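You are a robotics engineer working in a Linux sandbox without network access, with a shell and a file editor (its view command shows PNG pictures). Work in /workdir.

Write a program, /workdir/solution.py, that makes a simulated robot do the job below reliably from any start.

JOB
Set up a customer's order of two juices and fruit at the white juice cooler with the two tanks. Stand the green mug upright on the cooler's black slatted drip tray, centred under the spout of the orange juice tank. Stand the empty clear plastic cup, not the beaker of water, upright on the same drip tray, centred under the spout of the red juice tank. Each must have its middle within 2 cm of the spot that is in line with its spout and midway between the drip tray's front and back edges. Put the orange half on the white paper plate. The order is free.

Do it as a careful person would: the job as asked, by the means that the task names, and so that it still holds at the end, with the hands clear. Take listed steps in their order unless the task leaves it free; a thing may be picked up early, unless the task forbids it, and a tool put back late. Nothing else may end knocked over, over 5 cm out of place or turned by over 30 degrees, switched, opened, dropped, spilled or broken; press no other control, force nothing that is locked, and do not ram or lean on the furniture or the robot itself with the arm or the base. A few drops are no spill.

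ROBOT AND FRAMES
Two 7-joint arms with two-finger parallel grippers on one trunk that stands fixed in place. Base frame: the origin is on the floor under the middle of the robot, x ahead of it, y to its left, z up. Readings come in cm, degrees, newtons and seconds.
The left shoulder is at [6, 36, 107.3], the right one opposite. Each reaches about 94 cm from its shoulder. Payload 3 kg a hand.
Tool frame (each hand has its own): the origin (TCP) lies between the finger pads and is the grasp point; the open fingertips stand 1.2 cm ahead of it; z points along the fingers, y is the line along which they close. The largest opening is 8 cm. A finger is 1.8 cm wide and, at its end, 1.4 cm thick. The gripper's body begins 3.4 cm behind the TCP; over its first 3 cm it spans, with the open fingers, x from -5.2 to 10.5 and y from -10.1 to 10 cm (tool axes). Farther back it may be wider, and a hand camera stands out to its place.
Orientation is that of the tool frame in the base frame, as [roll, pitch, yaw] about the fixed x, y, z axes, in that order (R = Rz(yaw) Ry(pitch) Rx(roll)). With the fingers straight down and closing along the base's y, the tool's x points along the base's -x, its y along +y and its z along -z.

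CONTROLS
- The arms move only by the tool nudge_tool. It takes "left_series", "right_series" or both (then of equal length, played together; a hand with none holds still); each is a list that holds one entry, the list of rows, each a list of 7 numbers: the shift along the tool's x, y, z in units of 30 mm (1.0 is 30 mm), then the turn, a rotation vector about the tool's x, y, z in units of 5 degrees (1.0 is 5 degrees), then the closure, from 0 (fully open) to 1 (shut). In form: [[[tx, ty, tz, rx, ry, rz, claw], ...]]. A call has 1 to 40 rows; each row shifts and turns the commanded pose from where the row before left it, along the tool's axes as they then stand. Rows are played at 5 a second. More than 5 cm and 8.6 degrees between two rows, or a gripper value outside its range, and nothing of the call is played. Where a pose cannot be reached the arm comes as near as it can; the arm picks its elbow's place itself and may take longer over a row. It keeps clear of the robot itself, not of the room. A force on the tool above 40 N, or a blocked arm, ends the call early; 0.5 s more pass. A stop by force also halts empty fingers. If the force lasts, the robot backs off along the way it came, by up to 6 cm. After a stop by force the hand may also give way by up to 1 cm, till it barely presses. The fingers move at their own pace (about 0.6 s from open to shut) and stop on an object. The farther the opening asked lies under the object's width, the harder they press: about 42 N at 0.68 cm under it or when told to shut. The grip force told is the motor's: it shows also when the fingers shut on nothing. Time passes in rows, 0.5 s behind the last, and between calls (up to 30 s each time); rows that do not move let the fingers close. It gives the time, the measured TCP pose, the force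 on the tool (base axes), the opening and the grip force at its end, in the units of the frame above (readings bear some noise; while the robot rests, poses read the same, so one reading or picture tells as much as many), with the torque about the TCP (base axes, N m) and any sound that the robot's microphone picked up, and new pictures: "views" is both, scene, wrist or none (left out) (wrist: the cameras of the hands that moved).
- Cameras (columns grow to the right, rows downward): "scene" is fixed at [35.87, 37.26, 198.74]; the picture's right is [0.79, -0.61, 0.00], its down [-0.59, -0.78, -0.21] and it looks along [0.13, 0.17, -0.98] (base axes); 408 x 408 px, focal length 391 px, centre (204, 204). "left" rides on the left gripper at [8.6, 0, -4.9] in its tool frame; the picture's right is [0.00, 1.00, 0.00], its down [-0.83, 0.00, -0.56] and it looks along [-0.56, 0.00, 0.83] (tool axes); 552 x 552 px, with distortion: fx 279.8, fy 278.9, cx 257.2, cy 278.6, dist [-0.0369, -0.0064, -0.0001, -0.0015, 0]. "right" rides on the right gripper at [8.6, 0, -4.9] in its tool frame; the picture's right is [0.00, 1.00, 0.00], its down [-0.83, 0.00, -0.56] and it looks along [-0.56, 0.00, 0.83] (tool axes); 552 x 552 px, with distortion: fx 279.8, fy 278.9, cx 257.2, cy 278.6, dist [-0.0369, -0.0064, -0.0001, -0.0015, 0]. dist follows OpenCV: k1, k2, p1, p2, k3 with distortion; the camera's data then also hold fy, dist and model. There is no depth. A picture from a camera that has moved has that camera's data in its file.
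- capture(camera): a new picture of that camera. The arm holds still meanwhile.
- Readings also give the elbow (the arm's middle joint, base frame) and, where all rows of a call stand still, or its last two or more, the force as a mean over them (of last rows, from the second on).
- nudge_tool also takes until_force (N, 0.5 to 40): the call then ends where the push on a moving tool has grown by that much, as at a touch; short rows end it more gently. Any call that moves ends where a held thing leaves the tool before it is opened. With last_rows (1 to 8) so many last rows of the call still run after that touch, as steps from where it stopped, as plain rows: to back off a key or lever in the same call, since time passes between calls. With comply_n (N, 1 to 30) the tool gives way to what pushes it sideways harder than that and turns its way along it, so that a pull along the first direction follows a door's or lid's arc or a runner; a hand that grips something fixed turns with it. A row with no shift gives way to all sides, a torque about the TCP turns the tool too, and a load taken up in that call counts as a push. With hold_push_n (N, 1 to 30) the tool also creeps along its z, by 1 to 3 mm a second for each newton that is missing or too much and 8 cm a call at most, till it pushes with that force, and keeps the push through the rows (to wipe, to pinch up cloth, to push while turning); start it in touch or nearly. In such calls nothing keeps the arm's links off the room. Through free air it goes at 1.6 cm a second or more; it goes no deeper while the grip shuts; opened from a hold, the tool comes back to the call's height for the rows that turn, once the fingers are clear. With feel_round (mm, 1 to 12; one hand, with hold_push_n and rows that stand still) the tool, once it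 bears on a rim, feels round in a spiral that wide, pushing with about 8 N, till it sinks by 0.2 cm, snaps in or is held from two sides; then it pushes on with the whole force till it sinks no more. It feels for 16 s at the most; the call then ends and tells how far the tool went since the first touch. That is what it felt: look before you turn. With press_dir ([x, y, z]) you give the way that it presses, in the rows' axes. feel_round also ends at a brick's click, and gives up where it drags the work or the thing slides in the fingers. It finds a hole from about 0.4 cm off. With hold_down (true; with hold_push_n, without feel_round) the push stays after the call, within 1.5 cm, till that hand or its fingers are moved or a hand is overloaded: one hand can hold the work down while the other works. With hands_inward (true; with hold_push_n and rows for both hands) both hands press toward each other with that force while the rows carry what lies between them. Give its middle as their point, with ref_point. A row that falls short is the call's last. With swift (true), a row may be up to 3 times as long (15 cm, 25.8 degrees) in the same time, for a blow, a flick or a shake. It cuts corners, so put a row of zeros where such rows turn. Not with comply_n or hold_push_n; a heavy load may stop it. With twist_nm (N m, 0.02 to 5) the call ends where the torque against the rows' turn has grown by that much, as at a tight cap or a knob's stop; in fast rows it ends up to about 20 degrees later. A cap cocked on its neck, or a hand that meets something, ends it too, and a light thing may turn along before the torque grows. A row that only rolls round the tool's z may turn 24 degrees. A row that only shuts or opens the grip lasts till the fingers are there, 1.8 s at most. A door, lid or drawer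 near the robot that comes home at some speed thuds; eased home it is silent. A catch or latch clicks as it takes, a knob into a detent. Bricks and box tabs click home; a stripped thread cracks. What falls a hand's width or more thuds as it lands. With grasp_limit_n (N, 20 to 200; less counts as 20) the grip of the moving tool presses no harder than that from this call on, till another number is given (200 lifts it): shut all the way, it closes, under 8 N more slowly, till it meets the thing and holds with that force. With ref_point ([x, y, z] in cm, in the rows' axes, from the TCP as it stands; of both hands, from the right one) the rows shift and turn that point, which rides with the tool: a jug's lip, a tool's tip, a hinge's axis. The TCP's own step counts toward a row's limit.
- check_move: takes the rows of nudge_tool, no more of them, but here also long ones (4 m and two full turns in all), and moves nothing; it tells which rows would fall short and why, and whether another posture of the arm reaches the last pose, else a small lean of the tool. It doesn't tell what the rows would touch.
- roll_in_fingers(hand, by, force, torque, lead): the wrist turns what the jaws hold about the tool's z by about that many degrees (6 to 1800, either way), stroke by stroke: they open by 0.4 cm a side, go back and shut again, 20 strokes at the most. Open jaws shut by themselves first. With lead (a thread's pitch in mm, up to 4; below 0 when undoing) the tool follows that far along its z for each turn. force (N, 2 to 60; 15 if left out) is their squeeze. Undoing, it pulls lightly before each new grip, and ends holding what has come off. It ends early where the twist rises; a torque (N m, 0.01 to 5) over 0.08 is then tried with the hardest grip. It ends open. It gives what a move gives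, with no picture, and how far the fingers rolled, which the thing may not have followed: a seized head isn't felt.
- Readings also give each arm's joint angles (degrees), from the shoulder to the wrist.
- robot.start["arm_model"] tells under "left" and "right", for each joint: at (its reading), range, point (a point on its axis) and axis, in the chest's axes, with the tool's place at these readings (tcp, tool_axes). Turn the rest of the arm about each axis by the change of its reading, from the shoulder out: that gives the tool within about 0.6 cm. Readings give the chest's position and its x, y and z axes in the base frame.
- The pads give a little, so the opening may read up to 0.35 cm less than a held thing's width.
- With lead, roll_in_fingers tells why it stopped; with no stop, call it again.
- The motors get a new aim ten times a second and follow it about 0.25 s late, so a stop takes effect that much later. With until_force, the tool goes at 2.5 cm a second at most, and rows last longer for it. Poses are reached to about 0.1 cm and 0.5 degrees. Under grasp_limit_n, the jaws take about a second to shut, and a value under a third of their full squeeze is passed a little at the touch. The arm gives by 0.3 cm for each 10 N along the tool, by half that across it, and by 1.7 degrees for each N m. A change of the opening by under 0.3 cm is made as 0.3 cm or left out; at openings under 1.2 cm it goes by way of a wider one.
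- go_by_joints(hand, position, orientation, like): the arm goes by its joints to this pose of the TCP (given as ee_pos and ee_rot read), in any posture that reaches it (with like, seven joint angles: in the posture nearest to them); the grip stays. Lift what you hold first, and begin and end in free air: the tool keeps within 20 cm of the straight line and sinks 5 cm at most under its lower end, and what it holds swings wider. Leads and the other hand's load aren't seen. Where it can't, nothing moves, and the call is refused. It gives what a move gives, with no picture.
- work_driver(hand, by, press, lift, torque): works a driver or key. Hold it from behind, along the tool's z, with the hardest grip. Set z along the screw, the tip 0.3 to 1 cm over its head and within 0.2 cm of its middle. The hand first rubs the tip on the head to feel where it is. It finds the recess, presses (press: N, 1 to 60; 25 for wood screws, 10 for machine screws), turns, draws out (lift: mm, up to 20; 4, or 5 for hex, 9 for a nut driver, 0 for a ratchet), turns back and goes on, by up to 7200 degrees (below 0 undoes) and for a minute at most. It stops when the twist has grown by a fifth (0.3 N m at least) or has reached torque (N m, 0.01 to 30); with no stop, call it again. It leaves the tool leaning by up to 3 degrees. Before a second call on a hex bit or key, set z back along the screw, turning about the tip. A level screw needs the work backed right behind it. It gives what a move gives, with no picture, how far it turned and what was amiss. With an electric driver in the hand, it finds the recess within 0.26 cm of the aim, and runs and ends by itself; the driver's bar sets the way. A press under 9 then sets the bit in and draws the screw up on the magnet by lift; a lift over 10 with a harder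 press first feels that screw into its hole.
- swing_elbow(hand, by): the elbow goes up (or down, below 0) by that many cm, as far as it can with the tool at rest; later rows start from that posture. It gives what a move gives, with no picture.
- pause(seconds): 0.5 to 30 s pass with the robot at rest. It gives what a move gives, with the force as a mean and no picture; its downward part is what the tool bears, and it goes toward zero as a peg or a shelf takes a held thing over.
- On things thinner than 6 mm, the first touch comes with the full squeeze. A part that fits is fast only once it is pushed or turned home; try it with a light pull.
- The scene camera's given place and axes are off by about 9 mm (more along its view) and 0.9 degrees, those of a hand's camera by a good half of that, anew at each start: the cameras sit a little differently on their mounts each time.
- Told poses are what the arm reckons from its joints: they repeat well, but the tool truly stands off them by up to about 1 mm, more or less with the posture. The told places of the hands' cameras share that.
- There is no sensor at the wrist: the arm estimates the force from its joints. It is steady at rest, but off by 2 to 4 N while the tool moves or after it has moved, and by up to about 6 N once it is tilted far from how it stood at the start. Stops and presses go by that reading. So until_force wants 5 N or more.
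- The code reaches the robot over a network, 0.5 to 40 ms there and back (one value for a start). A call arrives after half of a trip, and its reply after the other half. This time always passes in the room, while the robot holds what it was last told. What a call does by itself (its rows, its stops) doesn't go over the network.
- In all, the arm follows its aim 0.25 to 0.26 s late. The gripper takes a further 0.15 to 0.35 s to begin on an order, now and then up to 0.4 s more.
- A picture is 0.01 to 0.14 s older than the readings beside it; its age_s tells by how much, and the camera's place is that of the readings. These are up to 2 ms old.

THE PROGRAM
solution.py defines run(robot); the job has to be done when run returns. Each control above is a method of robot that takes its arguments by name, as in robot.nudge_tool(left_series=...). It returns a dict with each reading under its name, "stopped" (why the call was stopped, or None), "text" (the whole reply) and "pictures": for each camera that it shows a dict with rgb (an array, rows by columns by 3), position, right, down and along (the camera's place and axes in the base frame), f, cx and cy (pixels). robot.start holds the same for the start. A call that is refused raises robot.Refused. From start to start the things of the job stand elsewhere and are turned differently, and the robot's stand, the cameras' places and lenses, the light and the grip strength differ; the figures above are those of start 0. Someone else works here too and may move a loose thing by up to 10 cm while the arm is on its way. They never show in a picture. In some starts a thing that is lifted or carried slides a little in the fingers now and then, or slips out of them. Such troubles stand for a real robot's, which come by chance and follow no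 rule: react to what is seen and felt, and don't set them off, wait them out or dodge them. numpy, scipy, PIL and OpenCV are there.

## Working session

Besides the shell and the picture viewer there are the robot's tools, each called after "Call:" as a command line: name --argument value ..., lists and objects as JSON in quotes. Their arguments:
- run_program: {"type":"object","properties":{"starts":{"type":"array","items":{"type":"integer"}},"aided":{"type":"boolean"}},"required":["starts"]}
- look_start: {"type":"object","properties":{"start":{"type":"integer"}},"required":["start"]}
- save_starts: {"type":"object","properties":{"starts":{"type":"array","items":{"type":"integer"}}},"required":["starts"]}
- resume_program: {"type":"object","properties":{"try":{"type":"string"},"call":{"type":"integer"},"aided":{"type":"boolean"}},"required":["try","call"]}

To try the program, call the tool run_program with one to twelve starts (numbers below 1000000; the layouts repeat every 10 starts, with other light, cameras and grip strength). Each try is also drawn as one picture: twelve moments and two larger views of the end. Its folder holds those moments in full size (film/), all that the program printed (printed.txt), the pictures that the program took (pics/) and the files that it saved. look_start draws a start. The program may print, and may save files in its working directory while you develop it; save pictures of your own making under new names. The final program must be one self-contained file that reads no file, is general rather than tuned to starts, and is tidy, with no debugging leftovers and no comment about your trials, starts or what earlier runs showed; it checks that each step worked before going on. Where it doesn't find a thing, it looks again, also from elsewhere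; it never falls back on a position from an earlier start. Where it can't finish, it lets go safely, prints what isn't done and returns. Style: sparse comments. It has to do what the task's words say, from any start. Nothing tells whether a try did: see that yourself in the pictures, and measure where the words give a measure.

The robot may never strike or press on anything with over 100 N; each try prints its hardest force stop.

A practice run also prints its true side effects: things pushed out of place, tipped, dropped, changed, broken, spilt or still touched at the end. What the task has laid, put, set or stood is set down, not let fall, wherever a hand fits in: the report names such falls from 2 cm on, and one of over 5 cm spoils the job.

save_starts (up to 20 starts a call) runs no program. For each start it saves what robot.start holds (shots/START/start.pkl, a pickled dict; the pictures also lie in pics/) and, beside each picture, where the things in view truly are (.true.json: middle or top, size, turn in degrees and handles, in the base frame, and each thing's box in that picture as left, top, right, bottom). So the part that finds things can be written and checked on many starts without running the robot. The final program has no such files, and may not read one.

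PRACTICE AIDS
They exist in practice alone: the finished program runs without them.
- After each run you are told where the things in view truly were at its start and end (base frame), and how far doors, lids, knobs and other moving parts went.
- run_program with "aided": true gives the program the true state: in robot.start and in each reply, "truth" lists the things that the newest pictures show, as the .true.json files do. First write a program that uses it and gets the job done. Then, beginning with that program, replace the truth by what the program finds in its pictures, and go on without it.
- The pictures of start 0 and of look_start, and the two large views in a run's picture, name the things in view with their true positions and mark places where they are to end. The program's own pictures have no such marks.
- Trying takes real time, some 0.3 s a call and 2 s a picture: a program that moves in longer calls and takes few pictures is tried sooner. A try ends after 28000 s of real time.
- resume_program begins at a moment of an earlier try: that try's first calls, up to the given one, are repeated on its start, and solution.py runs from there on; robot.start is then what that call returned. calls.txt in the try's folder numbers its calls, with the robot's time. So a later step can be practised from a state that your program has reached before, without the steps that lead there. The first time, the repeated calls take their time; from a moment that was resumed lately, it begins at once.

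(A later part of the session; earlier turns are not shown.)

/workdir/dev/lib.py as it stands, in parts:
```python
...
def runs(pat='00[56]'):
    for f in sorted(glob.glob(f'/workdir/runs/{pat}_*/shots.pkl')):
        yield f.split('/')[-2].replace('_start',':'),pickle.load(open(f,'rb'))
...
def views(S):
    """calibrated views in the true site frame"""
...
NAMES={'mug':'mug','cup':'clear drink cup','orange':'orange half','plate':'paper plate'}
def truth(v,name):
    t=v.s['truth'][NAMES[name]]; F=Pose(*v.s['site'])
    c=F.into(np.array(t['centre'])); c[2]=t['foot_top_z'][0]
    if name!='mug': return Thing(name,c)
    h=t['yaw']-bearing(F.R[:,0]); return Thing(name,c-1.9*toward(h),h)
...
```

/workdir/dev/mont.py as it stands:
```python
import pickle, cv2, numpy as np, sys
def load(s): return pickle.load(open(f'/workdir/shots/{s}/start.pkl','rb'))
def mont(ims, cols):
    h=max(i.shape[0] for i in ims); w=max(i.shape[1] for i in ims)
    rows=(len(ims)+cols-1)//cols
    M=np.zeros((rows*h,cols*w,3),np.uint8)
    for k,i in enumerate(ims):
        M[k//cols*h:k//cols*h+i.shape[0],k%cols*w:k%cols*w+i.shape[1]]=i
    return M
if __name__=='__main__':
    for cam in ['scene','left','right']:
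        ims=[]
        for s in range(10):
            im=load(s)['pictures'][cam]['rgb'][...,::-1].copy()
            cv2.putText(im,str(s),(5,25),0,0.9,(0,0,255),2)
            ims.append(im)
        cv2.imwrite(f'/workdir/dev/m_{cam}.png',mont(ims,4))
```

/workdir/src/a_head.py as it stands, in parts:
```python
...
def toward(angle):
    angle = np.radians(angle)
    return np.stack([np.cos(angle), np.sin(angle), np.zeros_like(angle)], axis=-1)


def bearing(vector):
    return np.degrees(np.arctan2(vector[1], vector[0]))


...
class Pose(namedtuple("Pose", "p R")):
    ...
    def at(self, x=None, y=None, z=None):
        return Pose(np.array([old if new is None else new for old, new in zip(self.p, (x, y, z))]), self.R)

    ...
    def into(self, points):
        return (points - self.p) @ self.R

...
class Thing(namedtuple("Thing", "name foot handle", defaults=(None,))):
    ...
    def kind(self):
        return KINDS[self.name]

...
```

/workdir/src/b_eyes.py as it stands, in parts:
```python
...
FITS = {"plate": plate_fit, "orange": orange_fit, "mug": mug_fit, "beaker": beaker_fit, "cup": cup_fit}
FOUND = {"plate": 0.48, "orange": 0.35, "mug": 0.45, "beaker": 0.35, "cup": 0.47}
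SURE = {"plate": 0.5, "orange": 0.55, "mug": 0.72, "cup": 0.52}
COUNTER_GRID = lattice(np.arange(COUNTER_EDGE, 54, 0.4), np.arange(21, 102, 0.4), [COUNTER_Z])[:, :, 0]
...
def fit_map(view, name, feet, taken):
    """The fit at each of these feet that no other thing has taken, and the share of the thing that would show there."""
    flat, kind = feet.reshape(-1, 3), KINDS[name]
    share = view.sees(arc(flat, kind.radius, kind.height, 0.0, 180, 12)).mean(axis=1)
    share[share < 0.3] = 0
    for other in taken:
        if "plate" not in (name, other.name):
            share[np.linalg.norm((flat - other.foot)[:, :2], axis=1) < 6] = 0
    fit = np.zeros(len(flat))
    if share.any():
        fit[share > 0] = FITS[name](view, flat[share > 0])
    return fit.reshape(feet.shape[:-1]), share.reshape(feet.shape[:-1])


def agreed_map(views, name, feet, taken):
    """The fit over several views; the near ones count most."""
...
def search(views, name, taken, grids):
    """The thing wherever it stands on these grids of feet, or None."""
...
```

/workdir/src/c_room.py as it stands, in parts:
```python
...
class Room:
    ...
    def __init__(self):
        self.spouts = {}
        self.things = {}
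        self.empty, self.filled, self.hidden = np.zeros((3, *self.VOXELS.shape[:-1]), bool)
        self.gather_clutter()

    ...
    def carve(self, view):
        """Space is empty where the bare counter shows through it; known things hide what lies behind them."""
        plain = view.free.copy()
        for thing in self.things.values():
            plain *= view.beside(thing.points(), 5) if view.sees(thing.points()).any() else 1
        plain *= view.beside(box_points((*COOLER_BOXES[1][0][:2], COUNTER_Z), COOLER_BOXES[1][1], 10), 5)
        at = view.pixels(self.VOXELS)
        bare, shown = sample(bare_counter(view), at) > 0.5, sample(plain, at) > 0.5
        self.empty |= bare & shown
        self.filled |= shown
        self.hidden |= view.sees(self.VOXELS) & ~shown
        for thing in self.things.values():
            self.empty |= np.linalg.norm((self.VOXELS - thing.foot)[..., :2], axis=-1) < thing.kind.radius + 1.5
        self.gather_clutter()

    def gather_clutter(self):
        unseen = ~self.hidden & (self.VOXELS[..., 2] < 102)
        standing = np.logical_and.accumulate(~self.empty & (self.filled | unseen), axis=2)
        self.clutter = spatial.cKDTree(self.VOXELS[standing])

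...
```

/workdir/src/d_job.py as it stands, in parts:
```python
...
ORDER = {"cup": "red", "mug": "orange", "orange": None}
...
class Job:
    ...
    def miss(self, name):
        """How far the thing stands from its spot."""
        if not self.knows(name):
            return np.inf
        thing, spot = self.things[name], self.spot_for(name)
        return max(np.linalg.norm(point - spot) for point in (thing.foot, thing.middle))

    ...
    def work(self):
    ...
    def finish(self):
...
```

```bash
cd /workdir && cat src/d_job.py
```

```text
# ---------------------------------------------------------------- choosing grips

Style = namedtuple("Style", "tilt side camera_on_top cost")
WALL_STYLES = [Style(tilt, side, False, cost) for tilt, cost in ((30, 0.0), (22, 0.4), (38, 0.8)) for side in (1, -1)]
DOME_STYLES = [Style(0, 0, False, 0.0), Style(18, 0, False, 0.3), Style(25, 0, True, 0.6), Style(40, 0, True, 0.9)]
PINCH_DEPTH = 1.6
PINCH_RADIUS = {"cup": 3.3, "mug": 3.5}
APPROACH_OPENING = {"cup": 3.6, "mug": 3.6, "orange": MAX_OPENING}
HELD_WIDTH = {"cup": (0.12, 1.6), "mug": (0.12, 1.6), "orange": (4.5, 7.5)}
GRIP_FORCE = {"cup": 20, "mug": 200, "orange": 20}
JUST_ABOVE = 4.5 * UP


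def grip_pose(thing, heading, style):
    """Vessels are pinched by their wall, the orange is taken across its base."""
    if thing.name == "orange":
        tilt = np.radians(style.tilt)
        return Pose(thing.foot + (0.2 + 1.2 * np.cos(tilt) + 0.9 * np.sin(tilt)) * UP,
                    attitude(heading, style.tilt, camera_on_top=style.camera_on_top))
    wall = style.side * PINCH_RADIUS[thing.name] * toward(heading + 90.0)
    return Pose(thing.foot + wall + (thing.kind.height - PINCH_DEPTH) * UP,
                attitude(heading, style.tilt, -style.side * CUP_TAPER * (thing.name == "cup")))


def detours(start, end):
    """Lines over the counter from start to end; the short ones that stay over the top come first."""
    middle, sideways = (start + end) / 2, toward(np.arange(0.0, 360, 90))[:, :2]
    lines = []
    for lead in [[start], *([start, start + 4 * way] for way in sideways)]:
        bends = [[], *([middle + far * way] for far in (5, 10) for way in sideways)]
        bends += [[(lane, y), (lane, end[1])] for lane in end[0] - np.array([0, 3, 6, 10.5]) for y in (lead[-1][1], middle[1])]
        lines += [np.array([*lead, *bend, end]) for bend in bends]
    return sorted(lines, key=lambda line: np.linalg.norm(np.diff(line, axis=0), axis=1).sum()
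                  + 10 * np.maximum(COUNTER_EDGE + 3 - line[:, 0], 0).sum())


class Plan(namedtuple("Plan", "arm thing spot style heading last_heading")):
    @property
    def landed(self):
        """The thing at its spot. The mug's axis and the middle of its outline straddle the spot."""
        if self.thing.handle is None:
            return Thing(self.thing.name, self.spot)
        mug = Thing("mug", self.spot, self.thing.handle + self.last_heading - self.heading)
        return mug._replace(foot=self.spot - (mug.middle - mug.foot) / 2)

    @property
    def pick(self):
        return grip_pose(self.thing, self.heading, self.style)

    @property
    def place(self):
        return grip_pose(self.landed, self.last_heading, self.style)

    @property
    def hover(self):
        pick = self.pick
        if self.thing.name == "orange":
            return pick.moved(3 * UP - 10 * pick.R[:, 2])
        return pick.moved(11 * UP - 2 * toward(self.heading))

    @property
    def descent(self):
        return [self.pick.moved(JUST_ABOVE), self.pick]

    @property
    def opening(self):
        return APPROACH_OPENING[self.thing.name]

    def carry_along(self, line, lift):
        """The hand's poses for a load that follows the line `lift` over what lies under it; None if it isn't clear."""
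        room, name, foot = self.arm.job.room, self.thing.name, self.thing.foot
        marks = np.r_[0, np.cumsum(np.linalg.norm(np.diff(line, axis=0), axis=1))] + 1e-6 * np.arange(len(line))
        gone = np.linspace(0, marks[-1], 2 + int(marks[-1] / 1.5))
        turn = (self.last_heading - self.heading) / marks[-1]
        frames = [Pose(np.array([np.interp(s, marks, line[:, 0]), np.interp(s, marks, line[:, 1]), 0]), about_z(turn * s))
                  for s in gone]
        load = placed(frames, self.thing.points() - foot)
        ground = np.where((np.abs(load[..., :2]) < TRAY_HALF + 2).all(axis=2).any(axis=1), TRAY_Z, COUNTER_Z)
        ground[[0, -1]] = np.maximum(ground[[0, -1]], (foot[2], self.spot[2]))
        heights = (ground - 2 * np.abs(gone - gone[:, None])).max(axis=1) + lift

        def enough(gaps):
            return (gaps > np.minimum(1.0, np.minimum(gaps[0] + gone / 4, gaps[-1] + gone[::-1] / 4) - 0.15)).all()

        sag = 0.0 if name == "orange" else 1.5
        if not enough(room.distance(load + (heights - sag)[:, None, None] * UP, [name]).min(axis=1)):
            return None
        way = [frame.at(z=z).then(self.pick.moved(-foot)) for frame, z in zip(frames, heights)]
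        gaps = room.hand_gaps(way, HELD_WIDTH[name][1] - 0.8, [name])
        return way if gaps.min() > 0.3 and enough(gaps) and min(map(self.arm.ease, way)) > 0 else None

    def carry(self):
        lines = detours(self.thing.foot[:2], self.landed.foot[:2])
        return next(filter(None, (self.carry_along(line, lift) for lift in (3.0, 6.0) for line in lines)), None)


def scored_plans(arm, thing, spot):
    """Grips that can take the thing and set it down at the spot, as (cost, plan)."""
    room, skip, headings = arm.job.room, [thing.name], np.arange(-90.0, 91, 15)
    for style in DOME_STYLES if thing.name == "orange" else WALL_STYLES:
        at_spot = {}
        for heading in headings:
            plan = Plan(arm, thing, spot, style, heading, heading)
            if thing.handle is not None and angle_between(thing.handle, heading + 90 * style.side) < 60:
                continue
            ease = min(arm.ease(plan.pick), arm.ease(plan.hover))
            gap = ease > 0 and room.hand_gaps([plan.hover, *plan.descent], plan.opening, skip).min()
            if gap < 0.3:
                continue
            for last_heading in headings[np.abs(headings - heading) <= 60]:
                plan = plan._replace(last_heading=last_heading)
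                if last_heading not in at_spot:
                    poses = [plan.place, plan.place.moved(JUST_ABOVE)]
                    at_spot[last_heading] = arm.ease(plan.place), room.hand_gaps(poses, plan.opening, skip + ["plate"]).min()
                last_ease, last_gap = at_spot[last_heading]
                if last_ease > 0 and last_gap > 0.5:
                    last_gap = min(last_gap, room.distance(plan.landed.points() + 3 * UP, skip + ["plate"]).min())
                if last_ease > 0 and last_gap > 0.5:
                    roomy = 2 * np.log(min(gap, 4.0) * min(last_gap, 2.0)) + np.log((min(ease, 8) + 0.3) * (min(last_ease, 8) + 0.3))
                    yield style.cost + 0.006 * (abs(last_heading - heading) + abs(last_heading)) - roomy, plan


def viewpoint(target, heading, tilt, distance):
    """A pose from which the hand's camera has the target clear of the fingers."""
    axes, slant = attitude(heading, tilt), np.radians(tilt + 23)
    camera = target + distance * (np.cos(slant) * UP - np.sin(slant) * toward(heading))
    return Pose(camera - axes @ CAMERA_AT, axes)


# ---------------------------------------------------------------- the job

ORDER = {"cup": "red", "mug": "orange", "orange": None}
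SURVEYS = ([(6, 34, -15), (28, 50, 20), (14, 68, 0), (28, 62, -30)],
           [(4, 34, -50), (4, 44, 30), (0, 0, 0), (38, 58, 0), (8, 88, 15)])
RESTS = ((32, 68, 118, 20), (15, 78, 118, 45), (38, 52, 120, 0), (0, 80, 122, 70))
TOLERANCE = {"cup": 1.2, "mug": 1.55, "orange": 4.0}


class Job:
    def __init__(self, robot):
        self.robot = robot
        self.state = robot.start
        self.site = Pose(np.zeros(3), np.eye(3))
        self.room = Room()
        self.things = self.room.things
        self.arms = [Arm(self, hand) for hand in HANDS]

    def park(self, arm):
        side = 1 if arm.hand == "left" else -1
        for x, y, z, heading in RESTS:
            pose = self.site.relative(Pose(np.array([x, side * y, z], float), attitude(side * heading, 0)))
            way = not arm.parked and self.room.hand_gaps([pose], MAX_OPENING)[0] > 4 and arm.route(pose)
            if way:
                arm.go(way, within=3.0)
                arm.parked = True

    def make_room_for(self, arm):
        self.park(self.arms[1 - self.arms.index(arm)])

    def look(self, target, heading, tilts, distance):
        """Takes a hand's camera to about this view of the target; None if neither gets there."""
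        options = []
        for arm, turn, tilt, scale in itertools.product(self.arms, (0, -15, 15, -30, 30, -45, 45), tilts, (1, 0.85)):
            pose = viewpoint(np.array(target, float), heading + turn, tilt, distance * scale)
            ease = arm.ease(pose)
            if ease > 1 and self.room.hand_gaps([pose], arm.reading("width"))[0] > 3:
                cost = abs(turn) / 15 + tilts.index(tilt) + 5 * (1 - scale) + 1.5 * arm.parked - 0.3 * min(ease, 10)
                options.append((cost, arm, pose))
        for _, arm, pose in sorted(options, key=lambda option: option[0])[:24]:
            self.make_room_for(arm)
            way = arm.route(pose)
            if way:
                arm.go(way, within=3.0)
                return arm.view()
        return None

    def shift_frame(self, frame, views):
        self.site = self.site.then(frame)
        for view in views:
            view.camera = frame.relative(view.camera)

    def find_cooler(self):
        """Takes up the cooler's frame, and gives the hand cameras' views that it took on the way."""
        pictures = self.robot.start["pictures"]
        for turn in (35.0, -70.0, None):
            views = [arm.view(pictures.get(arm.hand)) for arm in self.arms]
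            scene = pictures.get("scene") or self.robot.capture(camera="scene")["pictures"]["scene"]
            rough = find_tray([View(scene, self.site), *views])
            if rough or turn is None:
                break
            pictures = {}
            for arm in self.arms:
                arm.move([Pose(arm.pose.p + (-7, 0, 3), about_z(turn) @ arm.pose.R)])
        if rough:
            self.shift_frame(rough, views)
            for heading, distance in ((0, 38), (15, 46), (-15, 46)):
                front = self.look((2, 0, 96), heading, (30, 20, 40), distance)
                found = front and fit_cooler(front)
                if found:
                    frame, self.room.spouts = found
                    self.shift_frame(frame, [*views, front])
                    return [*views, front]
        raise Trouble("the juice cooler was not found")

    def survey(self, earlier=()):
        """Looks over the counter for the things that are not known, and for what else stands there."""
        views = []
        for stations in SURVEYS:
            views += filter(None, [self.look((x, y, COUNTER_Z), heading, (0, 15, 30), 45) for x, y, heading in stations])
            grids = [COUNTER_GRID] if earlier and stations is SURVEYS[0] else [COUNTER_GRID, TRAY_GRID]
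            for name in ("plate", "orange", "mug", "cup"):
                found = name not in self.things and search([*earlier, *views], name, self.room.others(name), grids)
                if found:
                    self.things[name] = found
            if all(name in self.things for name in ("plate", *ORDER)):
                break
        for count in range(3 if earlier else 0):
            glass = search(views, "beaker", self.things.values(), [COUNTER_GRID])
            if glass:
                self.things[f"glass {count}"] = glass
        for view in views:
            self.room.carve(view)

    def update(self, name, view, reach=12.0):
        """Notes where the view shows the thing, and tells by how much that differs; None if it doesn't show."""
        known = self.things[name]
        seen = view and pinpoint(view, known, reach, self.room.others(name))
        if not seen:
            return None
        self.things[name] = seen
        return np.linalg.norm(seen.foot - known.foot)

    def look_for(self, name):
        """Finds a thing anew: near where it should be, or else anywhere."""
        for heading, distance in ((0, 28), (25, 40), (-25, 40)) if name in self.things else ():
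            foot = self.things[name].foot
            view = self.look(foot + 3 * UP, heading, (30, 20, 40) if foot[2] > TRAY_Z - 1 else (10, 25, 0), distance)
            if self.update(name, view) is not None:
                return
        self.things.pop(name, None)
        self.survey()

    def spot_for(self, name):
        if name == "orange":
            return self.things["plate"].foot + PLATE_FLOOR * UP
        return np.array([0.0, self.room.spouts[ORDER[name]], TRAY_Z])

    def knows(self, name):
        return name in self.things and (name != "orange" or "plate" in self.things)

    def miss(self, name):
        """How far the thing stands from its spot."""
        if not self.knows(name):
            return np.inf
        thing, spot = self.things[name], self.spot_for(name)
        return max(np.linalg.norm(point - spot) for point in (thing.foot, thing.middle))

    def choose(self, name):
        """The best plan that an arm can follow from where it is, and the way to its hover pose."""
        order = itertools.count()
        queue = [(cost, next(order), plan, None, None)
                 for arm in self.arms for cost, plan in scored_plans(arm, self.things[name], self.spot_for(name))]
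        heapq.heapify(queue)
        tried = []
        while queue:
            cost, _, plan, way, rest = heapq.heappop(queue)
            arm, like = plan.arm, (plan.arm, plan.style.side, plan.style.camera_on_top, plan.heading)
            if way:
                self.make_room_for(arm)
                if arm.can_follow(way + rest):
                    return plan, way
            elif tried.count(like) < 3 and len(tried) < 60:
                tried.append(like)
                carry = plan.carry()
                for way in arm.clear_ways(plan.hover, plan.opening) if carry else ():
                    rest = [*plan.descent, *carry[:-1:1 + len(carry) // 16], carry[-1], plan.place, plan.place.moved(JUST_ABOVE)]
                    gap = min(arm.forearm_gap(way + rest), 3.0)
                    if gap > 0.8:
                        heapq.heappush(queue, (cost + 3 * np.log(3 / gap), next(order), plan, way, rest))
                    if gap == 3.0:
                        break
        raise Blocked(f"there is no clear way to move the {name}")

    def approach(self, name):
        """Brings a hand just above the thing, and gives a plan that fits where it is now."""
        doubted = False
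        for _ in range(6):
            plan, way = self.choose(name)
            arm = plan.arm
            arm.set_opening(plan.opening)
            arm.go(way)
            moved = self.update(name, arm.view())
            if moved is None:
                raise Trouble(f"the {name} is not where it was")
            if moved > 1.0:
                doubted = False
                continue
            plan = plan._replace(thing=self.things[name])
            arm.go(plan.descent[:1], step=2.5)
            seen = pinpoint(arm.view(), plan.thing, 2.0, ())
            if doubted or seen and np.linalg.norm(seen.foot - plan.thing.foot) < 1.0:
                return plan
            doubted = True
            arm.go([plan.hover])
        raise Trouble(f"the {name} does not stay put")

    def holds(self, plan):
        low, high = HELD_WIDTH[plan.thing.name]
        return low < plan.arm.reading("width") < high

    def pick_up(self, plan):
        arm, name = plan.arm, plan.thing.name
        stopped = arm.move([plan.pick], step=0.5, until_force=8)
        if stopped and not arm.arrived(plan.pick, 0.5):
            self.let_go(plan)
            raise Trouble(f"the fingers met something on the way down to the {name}")
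        arm.set_opening(0.0, grasp_limit_n=GRIP_FORCE[name])
        if not self.holds(plan):
            self.let_go(plan)
            raise Trouble(f"the grip missed the {name}")

    def let_go(self, plan):
        plan.arm.set_opening(plan.opening)
        plan.arm.move([plan.arm.pose.moved(JUST_ABOVE)], step=1.0)

    def carry(self, plan, way):
        """Follows the way with the load. If something is in the way, the load is put back."""
        arm, thing = plan.arm, plan.thing
        stopped = arm.move(way[:1], 1.0) or arm.move(way[1:], 2.0)
        if not self.holds(plan):
            x, y, _ = arm.pose.out(plan.pick.into(thing.foot))
            self.things[thing.name] = thing._replace(foot=np.array([x, y, thing.foot[2]]))
            arm.move([arm.pose.moved(2 * UP)], step=1.0)
            self.let_go(plan)
            raise Trouble(f"the {thing.name} slipped out of the fingers")
        if stopped or not arm.arrived(way[-1], 1.0):
            passed = np.argmin([np.linalg.norm(pose.p - arm.pose.p) for pose in way])
            arm.move(way[max(passed - 1, 0)::-1], 1.5)
            self.set_down(plan, plan.pick)
            raise Trouble(f"the {thing.name} could not be carried through ({stopped or 'out of reach'})")

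    def follow_plate(self, plan):
        """With the orange over its spot: goes after the plate if that has been moved meanwhile."""
        for _ in range(3):
            view = plan.arm.view()
            view.free *= view.beside(plan.arm.pose.out(plan.pick.into(plan.thing.points())), 4)
            if (self.update("plate", view) or 0.0) < 2.0:
                break
            onward = plan._replace(thing=plan.landed, spot=self.spot_for("orange"), heading=plan.last_heading)
            way = onward.carry()
            if not way or plan.arm.forearm_gap([*way, onward.place]) < 0.8:
                break
            plan = onward
            self.carry(plan, way)
        return plan

    def set_down(self, plan, pose):
        """Lowers the load until it stands, and lets go."""
        arm = plan.arm
        for _ in range(4):
            before = arm.pose.p[2]
            stopped = arm.move([pose.moved(-0.7 * UP)], step=0.25, until_force=5)
            if not stopped or arm.pose.p[2] < pose.p[2] + 0.4 or before - arm.pose.p[2] < 0.3:
                break
        self.let_go(plan)

    def transfer(self, name):
        plan = self.approach(name)
        way = plan.carry()
        if not way:
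            raise Trouble(f"the way for the {name} is too tight")
        self.pick_up(plan)
        self.carry(plan, way)
        if name == "orange":
            plan = self.follow_plate(plan)
        self.set_down(plan, plan.place)
        self.things[name] = plan.landed
        if self.update(name, plan.arm.view(), 5.0) is None:
            raise Trouble(f"the {name} does not show where it was put")

    def serve(self, name):
        for _ in range(4):
            if not self.knows(name) or self.miss(name) < TOLERANCE[name]:
                return
            try:
                self.transfer(name)
            except Blocked as trouble:
                print(f"Putting off the {name}: {trouble}.")
                return
            except Trouble as trouble:
                print(f"Looking again: {trouble}.")
                self.look_for(name)

    def work(self):
        self.survey(self.find_cooler())
        for _ in range(4):
            try:
                for name in ORDER:
                    self.serve(name)
                for name in ("plate", "orange", "mug", "cup"):
                    self.look_for(name)
            except Trouble as trouble:
                print(f"Starting over: {trouble}.")
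                continue
            if all(self.miss(name) < TOLERANCE[name] for name in ORDER):
                break

    def finish(self):
        for arm in self.arms if self.room.spouts else ():
            try:
                self.park(arm)
            except Trouble as trouble:
                print(f"Could not draw back: {trouble}.")
        for name, juice in ORDER.items():
            place = f"under the {juice} juice's spout" if juice else "on the plate"
            done = self.miss(name) < max(TOLERANCE[name], 2.0)
            print(f"Done: the {name} is {place}." if done else f"Not done: the {name} is not {place}.")


def run(robot):
    job = Job(robot)
    try:
        job.work()
    except Trouble as trouble:
        print(f"Giving up: {trouble}.")
    job.finish()
```

```bash
cd /workdir && cat src/z_aid.py dev/lib.py dev/t16.py dev/showshots.py dev/film.py; ls runs; ls runs/* | head -40
```

```text
import pickle, time
SHOTS=[]; T0=time.time()
NAMES={'mug':'mug','clear drink cup':'cup','orange half':'orange','paper plate':'plate'}
def _truth(job,st):
    for t in st.get('truth',[]): job.T[t['name']]=t
def true_thing(job,name):
    t=[v for k,v in job.T.items() if NAMES.get(k)==name][0]
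    c=job.site.into(np.array(t['centre'])); c[2]=t['foot_top_z'][0]
    if name!='mug': return Thing(name,c)
    h=t['yaw']-bearing(job.site.R[:,0])
    return Thing(name,c-1.9*toward(h),h)
def note(job,msg,arm=None):
    if arm: _truth(job,job.state); msg+=f" | {arm.pose.p.round(2)} w {arm.reading('width')} f {arm.reading('finger_force')} F {arm.reading('ft_force')} q {arm.reading('joint angles')}"
    print(f"[{job.state['time_s']:.0f}/{time.time()-T0:.0f}]",msg.replace('; the commanded pose now lies on the row\'s line, as far along as the tool got','').replace('the force on the tool changed by as much as was asked','touch'),file=open('log.txt','a'))
def picture(job,arm,tag=None):
    cam=arm.hand if arm else 'scene'
    o=job.robot.capture(camera=cam); _truth(job,o)
    SHOTS.append(dict(pic=dict(o['pictures'][cam]),cam=cam,tag=tag or job.tag,truth=dict(job.T),st={k:v for k,v in job.state.items() if k not in('pictures','truth','text','arm_model')},site=tuple(job.site)))
    return True
def show(job,name):
    t=[v for k,v in job.T.items() if NAMES.get(k)==name][0]; th=true_thing(job,name)
    job.note(f"   true {name} foot {th.foot.round(2)} h {th.handle} tilt {t['tilt']}")
def close_look(job,plan):
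    job.picture(plan.arm,'hover '+plan.thing.name); return true_thing(job,plan.thing.name)
Job.note=note; Job.picture=picture; Job.close_look=close_look
def run(robot):
    job=Job(robot); job.T={}; _truth(job,robot.start)
    L,R=job.T['left juice cooler drip tray'],job.T['right juice cooler drip tray']
    o=(np.array(L['top'])+R['top'])/2; o[2]=0
    job.site=Pose(o,about_z(L['yaw']+90)); job.room.spouts={'orange':10.,'red':-10.}
    for c in('scene','left','right'): SHOTS.append(dict(pic=dict(robot.start['pictures'][c]),cam=c,tag='start',truth=dict(job.T),st={k:v for k,v in job.state.items() if k not in('pictures','truth','text','arm_model')},site=tuple(job.site)))
    try:
        job.tag='front'; job.note(f"front {job.look((2,0,96),0,(30,20,40),38)}")
        job.picture(None,'scene')
        job.tag='survey'
        for t,h in(((8,36,80),-15),((28,50,80),20),((14,68,80),0),((28,62,80),-30)):
            job.note(f"survey {job.look(t,h,(0,15,30),45)}",job.arms[0])
        job.room.clutter=spatial.cKDTree(np.vstack([Room.VOXELS[(np.hypot(Room.VOXELS[:,0]-x,Room.VOXELS[:,1]-y)<r)&(Room.VOXELS[:,2]<z)] for x,y,r,z in((43,41,8.5,104),(48,66,4,92),(35,82,6,92))]))
        for n in KINDS: job.room.things[n]=true_thing(job,n)
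        for n in('cup','mug','orange'):
            for attempt in range(3):
                try:
                    plan=job.approach(n,lambda: job.spot_for(n)); show(job,n)
                    job.pick_up(plan); job.picture(plan.arm,'gripped '+n); show(job,n)
                    job.carry(plan); job.picture(plan.arm,'held '+n); show(job,n)
                    job.set_down(plan); job.picture(plan.arm,'released '+n); show(job,n)
                    job.tag='check '+n
                    for tilts in((0,10,20),(30,40)): job.note(f"check {job.look(plan.landed.foot+4*UP,0,tilts,26)}")
                    break
                except Trouble as e:
                    job.note(f'TROUBLE {e}'); job.picture(None,'trouble'); job.picture(plan.arm,'trouble'); show(job,n)
                    for m in KINDS: job.room.things[m]=true_thing(job,m)
        for a in job.arms: job.park(a)
        job.picture(None,'end')
    finally:
        pickle.dump(SHOTS,open('shots.pkl','wb'))
import pickle,glob,sys,time
for f in ('a_head','b_eyes','c_room','d_job'): exec(compile(open(f'/workdir/src/{f}.py').read(),f,'exec'))
from mont import mont,load
np.set_printoptions(precision=2,suppress=True,linewidth=200)
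def runs(pat='00[56]'):
    for f in sorted(glob.glob(f'/workdir/runs/{pat}_*/shots.pkl')):
        yield f.split('/')[-2].replace('_start',':'),pickle.load(open(f,'rb'))
def hand_pose(st,h): return Pose(np.array(st[h+'_ee_pos']),Rotation.from_euler('xyz',st[h+'_ee_rot'],degrees=True).as_matrix())
I0=Pose(np.zeros(3),np.eye(3))
def views(S):
    """calibrated views in the true site frame"""
    fix={}
    for h in HANDS:
        c=[camera_fix(View(s['pic'],I0),hand_pose(s['st'],h),s['st'][h+'_width']) for s in S if s['cam']==h and s['st'][h+'_width']>7.7][:3]
        fix[h]=max(c,key=lambda e:e[1])[0]
    out=[]
    for s in S:
        F=Pose(*s['site']); v=View(s['pic'],F); v.tag=s['tag']; v.s=s; v.cam=s['cam']
        if s['cam']!='scene':
            v.camera=v.camera.then(fix[s['cam']]); v.hand=F.relative(hand_pose(s['st'],s['cam'])); v.mask_hand(v.hand,s['st'][s['cam']+'_width'])
        out.append(v)
    return out
NAMES={'mug':'mug','cup':'clear drink cup','orange':'orange half','plate':'paper plate'}
def truth(v,name):
    t=v.s['truth'][NAMES[name]]; F=Pose(*v.s['site'])
    c=F.into(np.array(t['centre'])); c[2]=t['foot_top_z'][0]
    if name!='mug': return Thing(name,c)
    h=t['yaw']-bearing(F.R[:,0]); return Thing(name,c-1.9*toward(h),h)
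def bgr(v): return np.ascontiguousarray(v.rgb[...,::-1].astype(np.uint8))
from lib import *
ims=[]; ROOMS={}
for name,S in runs():
    V=views(S); early=[v for v in V if v.tag in('start','front') and v.cam!='scene']; SV=[v for v in V if v.tag=='survey']
    R=Room(); t=time.time(); out=[]
    for n in("plate","orange","mug","cup"):
        th=search(early+SV,n,R.others(n),[COUNTER_GRID]); R.things[n]=th; out.append(f"{n} {np.linalg.norm(th.foot-truth(SV[0],n).foot):.1f}")
    for k in range(3):
        g=search(SV,'beaker',R.things.values(),[COUNTER_GRID])
        if g: R.things[f'glass {k}']=g; out.append(str(g.foot[:2].round(0)))
    for v in SV: R.carve(v)
    print(name,*out,R.things['mug'].handle,'%.1fs'%(time.time()-t))
    ROOMS[int(name.split(':')[1])%10]=(R.empty,R.filled,R.hidden,{k:tuple(t) for k,t in R.things.items()},S[0]['site'])
    im=np.zeros((50,64),np.float32)
    for p in R.clutter.data: i,j=int(round((63-p[0])/1.5)),int(round((115.5-p[1])/1.5)); im[i,j]=max(im[i,j],p[2]-79)
    im=cv2.resize(cv2.applyColorMap(np.clip(im*9,0,255).astype(np.uint8),cv2.COLORMAP_JET),(384,300),interpolation=0)
    for th in R.things.values(): cv2.circle(im,(int((116.25-th.foot[1])*4),int((63.75-th.foot[0])*4)),int(th.kind.radius*4),(255,255,255),1)
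    cv2.circle(im,(int((116.25-40.8)*4),int((63.75-40.5)*4)),36,(0,0,0),1); cv2.putText(im,name,(150,295),0,.5,(255,255,255)); ims.append(im)
cv2.imwrite('v.png',mont(ims,4)); pickle.dump(ROOMS,open('rooms.pkl','wb'))
import sys,pickle,cv2,glob
from mont import mont
S=pickle.load(open(glob.glob(f'/workdir/runs/{sys.argv[1]}_*')[0]+'/shots.pkl','rb'))
idx=[int(a) for a in sys.argv[3:]] or range(len(S))
ims=[]
for i in idx:
    im=cv2.resize(S[i]['pic']['rgb'][::-1,::-1,::-1],(400,400),interpolation=cv2.INTER_AREA); cv2.putText(im,f"{i} {S[i]['tag']}",(5,18),0,0.6,(0,0,255),2); ims.append(im)
cv2.imwrite('/workdir/dev/v.png',mont(ims,int(sys.argv[2])))
import sys,glob,cv2
from mont import mont
ims=[cv2.resize(cv2.imread(f),(500,500),interpolation=cv2.INTER_CUBIC) for f in sys.argv[1:]]
cv2.imwrite('/workdir/dev/v.png',mont(ims,3))
002_start4
003_start5
004_start5
005_start25
006_start30
006_start31
006_start32
006_start33
006_start34
006_start36
006_start37
006_start38
006_start39
runs/002_start4:
pics

runs/003_start5:
calls.txt
film
film.png
pics
printed.txt
shots.pkl
solution.py

runs/004_start5:
calls.txt
film
film.png
pics
printed.txt
shots.pkl
solution.py

runs/005_start25:
calls.txt
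film
film.png
pics
printed.txt
shots.pkl
solution.py

runs/006_start30:
calls.txt
film
film.png
log.txt
pics
printed.txt
shots.pkl
solution.py
```

View /workdir/start0/pics/000_scene.png

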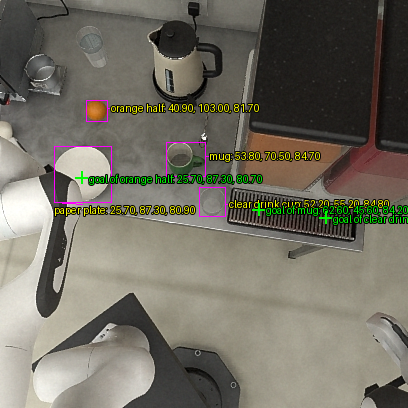

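```bash
cd /workdir/dev && cat > t17.py <<'EOF'
from lib import *
for name,S in runs():
    V=views(S); SV=[v for v in V if v.tag=='survey']; HV=[v for v in V if v.tag=='hover orange']
    things=[truth(SV[0],n) for n in NAMES]
    out=[]
    for vs in (SV,SV+HV,HV):
        m=agreed_map(vs,'beaker',COUNTER_GRID,things)
        near=np.linalg.norm(COUNTER_GRID[...,:2]-(43.5,69),axis=-1)<3
        t=m[near].max(); at=COUNTER_GRID[near][m[near].argmax()]
        m[np.linalg.norm(COUNTER_GRID[...,:2]-(43.5,69),axis=-1)<7]=0
        f=[]
        for k in range(2):
            p=COUNTER_GRID.reshape(-1,3)[m.argmax()]; f.append(f"{m.max():.2f}@{p[:2].round(0)}"); m[np.linalg.norm(COUNTER_GRID-p,axis=-1)<7]=0
        out.append(f"true {t:.2f}@{at[:2].round(1)} false {' '.join(f)}")
    print(name,[t.foot[:2].round(0).tolist() for t in things]); [print('    ',o) for o in out]
EOF
python3 t17.py
```

```text
005:25 [[3.0, 42.0], [-1.0, 25.0], [38.0, 56.0], [8.0, 75.0]]
     true 0.48@[44.9 69. ] false 0.38@[34. 82.] 0.36@[ 1. 97.]
     true 0.48@[44.9 69. ] false 0.38@[34. 82.] 0.36@[ 1. 97.]
     true 0.13@[42.9 67.4] false 0.30@[34. 60.] 0.29@[45. 52.]Traceback (most recent call last):
  File "/workdir/dev/t17.py", line 9, in <module>
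    t=m[near].max(); at=COUNTER_GRID[near][m[near].argmax()]
      ~^^^^^^
IndexError: boolean index did not match indexed array along axis 0; size of axis is 4 but size of corresponding boolean axis is 154
```

```bash
cd /workdir/dev && sed -i 's/for vs in (SV,SV+HV,HV):/for vs in (SV,SV+HV):/' t17.py && python3 t17.py; python3 - <<'EOF'
from lib import *
for name,S in runs('006'):
    print(name,[s['tag'] for s in S][:16]); break
EOF
```

```text
005:25 [[3.0, 42.0], [-1.0, 25.0], [38.0, 56.0], [8.0, 75.0]]
     true 0.48@[44.9 69. ] false 0.38@[34. 82.] 0.36@[ 1. 97.]
     true 0.48@[44.9 69. ] false 0.38@[34. 82.] 0.36@[ 1. 97.]
006:30 [[11.0, 36.0], [-1.0, 24.0], [25.0, 66.0], [3.0, 66.0]]
     true 0.56@[44.1 69.4] false 0.40@[31. 82.] 0.34@[38. 40.]
     true 0.56@[44.1 69.4] false 0.40@[31. 82.] 0.34@[38. 40.]
006:31 [[-4.0, 57.0], [-2.0, 31.0], [30.0, 66.0], [18.0, 48.0]]
     true 0.50@[43.7 69. ] false 0.40@[33. 83.] 0.31@[ 1. 97.]
     true 0.50@[43.7 69. ] false 0.40@[33. 83.] 0.31@[ 1. 97.]
006:32 [[9.0, 40.0], [-5.0, 24.0], [27.0, 65.0], [4.0, 76.0]]
     true 0.66@[43.7 69. ] false 0.46@[34. 83.] 0.33@[36. 40.]
     true 0.66@[43.7 69. ] false 0.46@[34. 83.] 0.33@[36. 40.]
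006:33 [[12.0, 32.0], [-4.0, 39.0], [19.0, 43.0], [4.0, 71.0]]
     true 0.32@[43.7 69. ] false 0.46@[33. 83.] 0.40@[ 6. 34.]
     true 0.32@[43.7 69. ] false 0.46@[33. 83.] 0.40@[ 6. 34.]
006:34 [[11.0, 28.0], [-1.0, 26.0], [33.0, 56.0], [4.0, 51.0]]
     true 0.50@[43.3 68.6] false 0.38@[ 1. 96.] 0.37@[34. 82.]
     true 0.50@[43.3 68.6] false 0.38@[ 1. 96.] 0.37@[34. 82.]
006:36 [[11.0, 46.0], [8.0, 28.0], [27.0, 56.0], [4.0, 66.0]]
     true 0.49@[43.7 69. ] false 0.41@[33. 82.] 0.35@[ 1. 97.]
     true 0.49@[43.7 69. ] false 0.41@[33. 82.] 0.35@[ 1. 97.]
006:37 [[-4.0, 45.0], [-1.0, 25.0], [27.0, 61.0], [11.0, 79.0]]
     true 0.63@[43.3 69.4] false 0.47@[31. 82.] 0.35@[38. 41.]
     true 0.63@[43.3 69.4] false 0.47@[31. 82.] 0.35@[38. 41.]
006:38 [[12.0, 38.0], [2.0, 37.0], [-1.0, 53.0], [5.0, 74.0]]
     true 0.44@[43.3 69. ] false 0.50@[32. 82.] 0.39@[13. 93.]
     true 0.44@[43.3 69. ] false 0.50@[32. 82.] 0.39@[13. 93.]
006:39 [[2.0, 53.0], [2.0, 25.0], [24.0, 68.0], [9.0, 71.0]]
     true 0.46@[44.1 69.4] false 0.47@[32. 83.] 0.35@[ 1. 97.]
     true 0.46@[44.1 69.4] false 0.47@[32. 83.] 0.35@[ 1. 97.]
006:30 ['start', 'start', 'start', 'front', 'scene', 'survey', 'survey', 'survey', 'survey', 'hover cup', 'gripped cup', 'held cup', 'released cup', 'check cup', 'check cup', 'hover mug']
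```

```bash
cd /workdir && python3 - <<'EOF'
import re
p='src/b_eyes.py'; s=open(p).read()
s=s.replace('''        if "plate" not in (name, other.name):
            share[np.linalg.norm((flat - other.foot)[:, :2], axis=1) < 6] = 0
''','''        apart = np.linalg.norm((flat - other.foot)[:, :2], axis=1) - kind.radius - other.kind.radius
        if name == "beaker":
            share[apart < 0.5] = 0
        elif "plate" not in (name, other.name):
            share[apart < -1.5] = 0
''')
s=s.replace('"beaker": 0.35, "cup": 0.47}','"beaker": 0.3, "cup": 0.47}')
open(p,'w').write(s)
p='src/c_room.py'; s=open(p).read()
s=s.replace('''        self.things = {}
        self.empty''','''        self.things = {}
        self.glasses = []
        self.empty''')
s=s.replace('''    def gather_clutter(self):''','''    def note_glasses(self, views):
        """The counter shows through clear vessels, so whatever looks like one is noted apart."""
        self.glasses = []
        for _ in range(6):
            glass = search(views, "beaker", [*self.things.values(), *self.glasses], [COUNTER_GRID])
            if not glass:
                break
            self.glasses.append(glass)

    def gather_clutter(self):''')
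s=s.replace("        for thing in self.things.values():\n            for foot, radius","        for thing in [*self.things.values(), *self.glasses]:\n            for foot, radius")
open(p,'w').write(s)
p='src/d_job.py'; s=open(p).read()
s=s.replace('''        for count in range(3 if earlier else 0):
            glass = search(views, "beaker", self.things.values(), [COUNTER_GRID])
            if glass:
                self.things[f"glass {count}"] = glass
''','''        if earlier:
            self.room.note_glasses(views)
''')
open(p,'w').write(s)
p='dev/t16.py'; s=open(p).read()
s=s.replace('''    for k in range(3):
        g=search(SV,'beaker',R.things.values(),[COUNTER_GRID])
        if g: R.things[f'glass {k}']=g; out.append(str(g.foot[:2].round(0)))
''','''    R.note_glasses(SV); out+=[str(g.foot[:2].round(0)) for g in R.glasses]
''').replace("for th in R.things.values(): cv2","for th in [*R.things.values(),*R.glasses]: cv2").replace("S[0]['site'])","S[0]['site'],[tuple(g) for g in R.glasses])")
open(p,'w').write(s)
EOF
cd dev && python3 t16.py
```

```text
005:25 plate 0.4 orange 0.7 mug 0.4 cup 0.0 [45. 69.] [34. 82.] [ 1. 97.] -95.0 15.9s
006:30 plate 0.4 orange 0.1 mug 0.4 cup 0.2 [44. 69.] [31. 82.] [38. 40.] [ 1. 97.] -95.0 14.2s
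006:31 plate 0.1 orange 0.1 mug 0.2 cup 0.1 [44. 69.] [33. 83.] [ 1. 97.] -90.0 14.7s
006:32 plate 0.6 orange 0.2 mug 0.3 cup 0.3 [44. 69.] [34. 83.] [36. 40.] -90.0 14.2s
006:33 plate 0.3 orange 0.3 mug 0.6 cup 0.4 [33. 83.] [13. 93.] [44. 69.] [-1. 95.] -95.0 15.3s
006:34 plate 0.4 orange 0.6 mug 0.9 cup 0.7 [43. 69.] [ 1. 96.] [34. 82.] -90.0 15.7s
006:36 plate 0.1 orange 0.2 mug 0.2 cup 0.4 [44. 69.] [33. 82.] [ 1. 97.] [-8. 30.] -90.0 16.7s
006:37 plate 0.4 orange 0.5 mug 0.3 cup 0.4 [43. 69.] [31. 82.] [38. 41.] [ 1. 96.] -90.0 18.8s
006:38 plate 0.1 orange 0.1 mug 0.1 cup 0.2 [32. 82.] [43. 69.] [13. 93.] [-7. 30.] [-1. 95.] [-5. 21.] -95.0 15.8s
006:39 plate 0.1 orange 0.1 mug 0.2 cup 0.3 [32. 83.] [44. 69.] [ 1. 97.] -90.0 13.9s
```

View /workdir/dev/v.png

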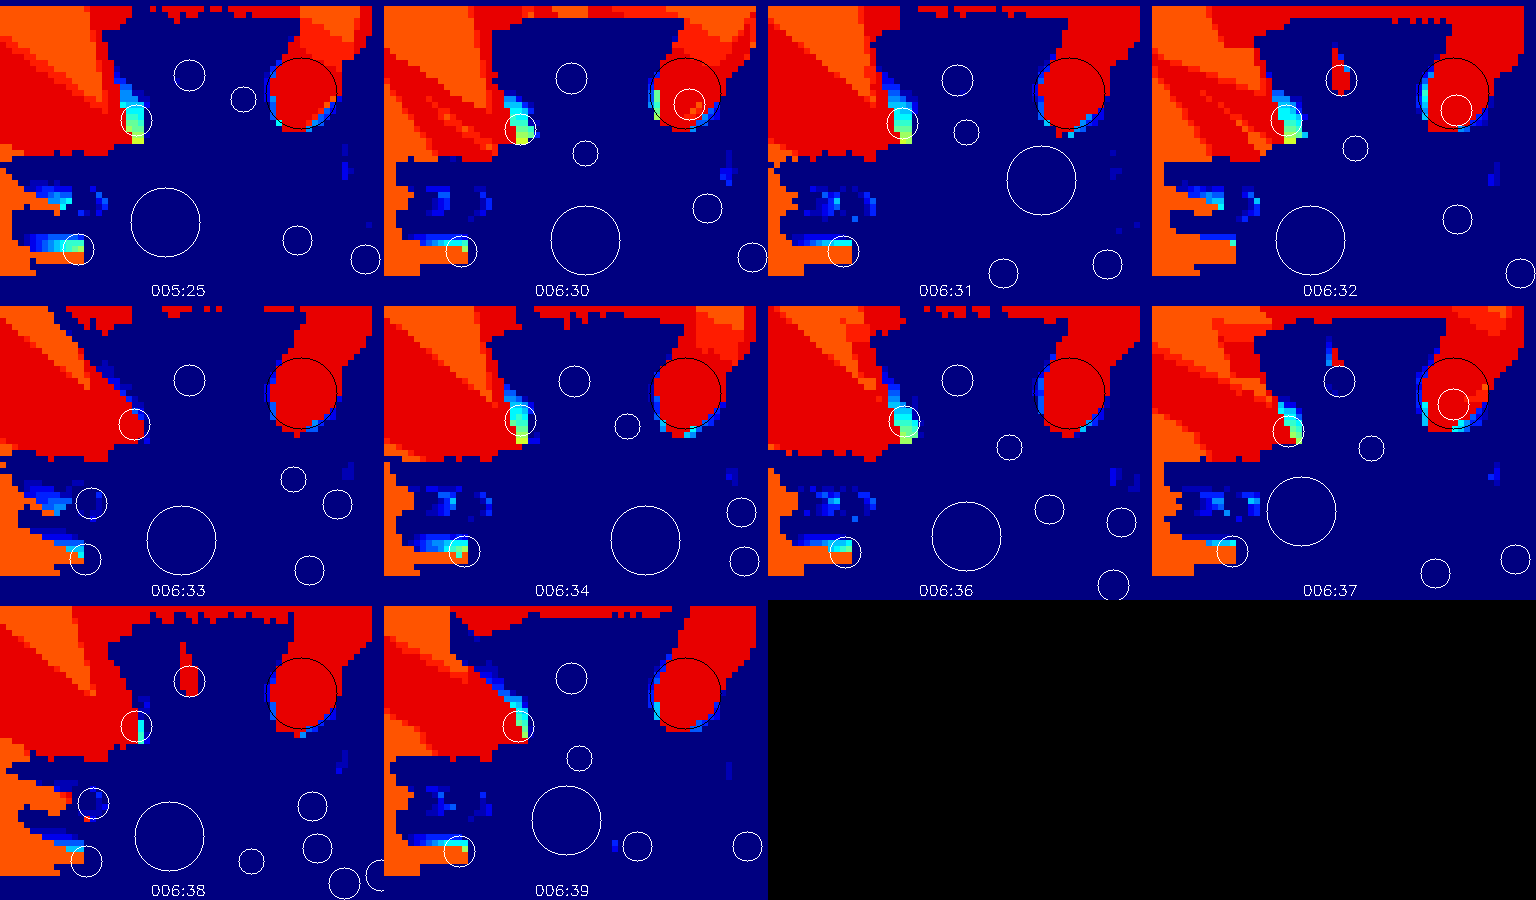

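```bash
cd /workdir && python3 - <<'EOF'
p='src/c_room.py'; s=open(p).read()
s=s.replace('''[*self.things.values(), *self.glasses], [COUNTER_GRID])''','''[*self.things.values(), *self.glasses], [COUNTER_GRID[15:, 12:]])''')
open(p,'w').write(s)
EOF
cd dev && python3 t16.py
cat > ../src/z_dev.py <<'EOF'


import pickle, time, traceback
SHOTS=[]; T0=time.time(); TAG=['start']; TR={}
NAMES={'mug':'mug','clear drink cup':'cup','orange half':'orange','paper plate':'plate'}
def _truth(st):
    for t in st.get('truth',[]) or []: TR[t['name']]=t
def _slim(st): return {k:v for k,v in st.items() if k not in('pictures','truth','text','arm_model')}
def true_thing(job,name):
    t=[v for k,v in TR.items() if NAMES.get(k)==name]
    if not t: return ''
    t=t[0]; c=job.site.into(np.array(t['centre'])); c[2]=t['foot_top_z'][0]; h=None
    if name=='mug': h=t['yaw']-bearing(job.site.R[:,0]); c=c-1.9*toward(h); h=round(h)
    return f" TRUE {c.round(2)} h {h} tilt {t['tilt']}"
def log(job,msg):
    msg=msg.replace('; the commanded pose now lies on the row\'s line, as far along as the tool got','').replace('the force on the tool changed by as much as was asked','touch')
    print(f"[{job.state['time_s']:.0f}/{time.time()-T0:.0f}]",msg,file=open('log.txt','a'))
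class Spy:
    def __init__(s,robot): s.r=robot; s.start=robot.start; s.Refused=robot.Refused; s.job=None
    def __getattr__(s,n): return getattr(s.r,n)
    def capture(s,camera):
        o=s.r.capture(camera=camera); _truth(o); s.keep(o['pictures'][camera],camera); return o
    def keep(s,pic,cam):
        SHOTS.append(dict(pic=dict(pic),cam=cam,tag=TAG[-1],truth=dict(TR),st=_slim(s.job.state),site=tuple(s.job.site),things={k:tuple(v) for k,v in s.job.things.items()}))
    def nudge_tool(s,**k):
        o=s.r.nudge_tool(**k); _truth(o); h='left' if 'left_series' in k else 'right'
        p=s.job.site.into(np.array(o[h+'_ee_pos']))
        snd=[v for kk,v in o.items() if 'sound' in kk or 'heard' in kk]
        log(s.job,f"      {h} {len(k[h+'_series'][0])} rows -> {p.round(1)} w {o[h+'_width']} F {o[h+'_ft_force']} {o['stopped'] or ''} {snd or ''}")
        return o
def desc(job,x):
    if isinstance(x,Plan): return f"<{x.arm.hand} {x.thing.name} {x.thing.foot.round(1)} h {x.thing.handle} {tuple(x.style[:3])} {x.heading}->{x.last_heading}>"
    if isinstance(x,Arm): return x.hand
    if isinstance(x,View): return f"view{len(SHOTS)-1}"
    if isinstance(x,Pose): return f"P{x.p.round(1)}"
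    if isinstance(x,np.ndarray): return str(x.round(1))
    if isinstance(x,(list,tuple)): return f"[{len(x)}]" if len(x)>4 else '('+', '.join(desc(job,y) for y in x)+')'
    if isinstance(x,float): return f"{x:.2f}"
    return str(x)
def wrap(name):
    f=getattr(Job,name)
    def g(job,*a,**k):
        TAG.append(name+' '+(a[0] if a and isinstance(a[0],str) else a[0].thing.name if a and isinstance(a[0],Plan) else '') if name not in('look','park','update') else TAG[-1])
        ind='  '*(len(TAG)-2)
        try: r=f(job,*a,**k)
        except Trouble as e: log(job,f"{ind}{name}{desc(job,a)} TROUBLE {e}"); raise
        finally: TAG.pop()
        extra=''
        if name=='update': extra=f" now {job.things[a[0]].foot.round(2)} h {job.things[a[0]].handle} miss {job.miss(a[0]) if a[0] in ORDER else 0:.2f}"+true_thing(job,a[0])
        if name=='survey':
            extra=' '+'; '.join(f"{n} {t.foot.round(1)} {t.handle}"+true_thing(job,n) for n,t in job.things.items())+' glasses '+' '.join(str(g.foot[:2].round(0)) for g in job.room.glasses)
            pickle.dump((job.room.empty,job.room.filled,job.room.hidden,{k:tuple(t) for k,t in job.things.items()},tuple(job.site),[tuple(g) for g in job.room.glasses]),open('room.pkl','wb'))
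        if name=='find_cooler': extra=f" site {job.site.p.round(1)} {bearing(job.site.R[:,0]):.1f} {job.room.spouts}"
        if name!='park': log(job,f"{ind}{name}{desc(job,a)} -> {desc(job,r)}{extra}")
        return r
    setattr(Job,name,g)
for n in('look','park','find_cooler','survey','update','look_for','choose','approach','pick_up','carry','follow_plate','set_down','transfer'): wrap(n)
def run(robot):
    spy=Spy(robot); job=Job(spy); spy.job=job; _truth(robot.start)
    for c in robot.start['pictures']: spy.keep(robot.start['pictures'][c],c)
    try:
        try: job.work()
        except Trouble as trouble: print(f"Giving up: {trouble}.")
        job.finish()
        log(job,'END '+' '.join(f"{n} {job.miss(n):.2f}" for n in ORDER))
    except Exception:
        log(job,traceback.format_exc()); raise
    finally:
        pickle.dump(SHOTS,open('shots.pkl','wb'))
EOF
cd .. && cat > build.sh <<'EOF'
#!/bin/sh
cd /workdir && cat src/a_head.py src/b_eyes.py src/c_room.py src/d_job.py > solution.py
[ "$1" = dev ] && cat src/z_dev.py >> solution.py
python3 -c "import ast;ast.parse(open('/workdir/solution.py').read())" && wc -l solution.py
EOF
chmod +x build.sh; ./build.sh dev
```

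```text
005:25 plate 0.4 orange 0.7 mug 0.4 cup 0.0 [45. 69.] [34. 82.] [ 1. 97.] -95.0 16.9s
006:30 plate 0.4 orange 0.1 mug 0.4 cup 0.2 [44. 69.] [31. 82.] [38. 40.] [ 1. 97.] -95.0 14.1s
006:31 plate 0.1 orange 0.1 mug 0.2 cup 0.1 [44. 69.] [33. 83.] [ 1. 97.] -90.0 14.0s
006:32 plate 0.6 orange 0.2 mug 0.3 cup 0.3 [44. 69.] [34. 83.] [36. 40.] -90.0 14.0s
006:33 plate 0.3 orange 0.3 mug 0.6 cup 0.4 [33. 83.] [13. 93.] [44. 69.] [-1. 95.] -95.0 15.8s
006:34 plate 0.4 orange 0.6 mug 0.9 cup 0.7 [43. 69.] [ 1. 96.] [34. 82.] -90.0 13.9s
006:36 plate 0.1 orange 0.2 mug 0.2 cup 0.4 [44. 69.] [33. 82.] [ 1. 97.] -90.0 14.9s
006:37 plate 0.4 orange 0.5 mug 0.3 cup 0.4 [43. 69.] [31. 82.] [38. 41.] [ 1. 96.] -90.0 17.8s
006:38 plate 0.1 orange 0.1 mug 0.1 cup 0.2 [32. 82.] [43. 69.] [13. 93.] [-1. 95.] [ 14. 102.] -95.0 17.9s
006:39 plate 0.1 orange 0.1 mug 0.2 cup 0.3 [32. 83.] [44. 69.] [ 1. 97.] -90.0 14.0s
1263 solution.py
```

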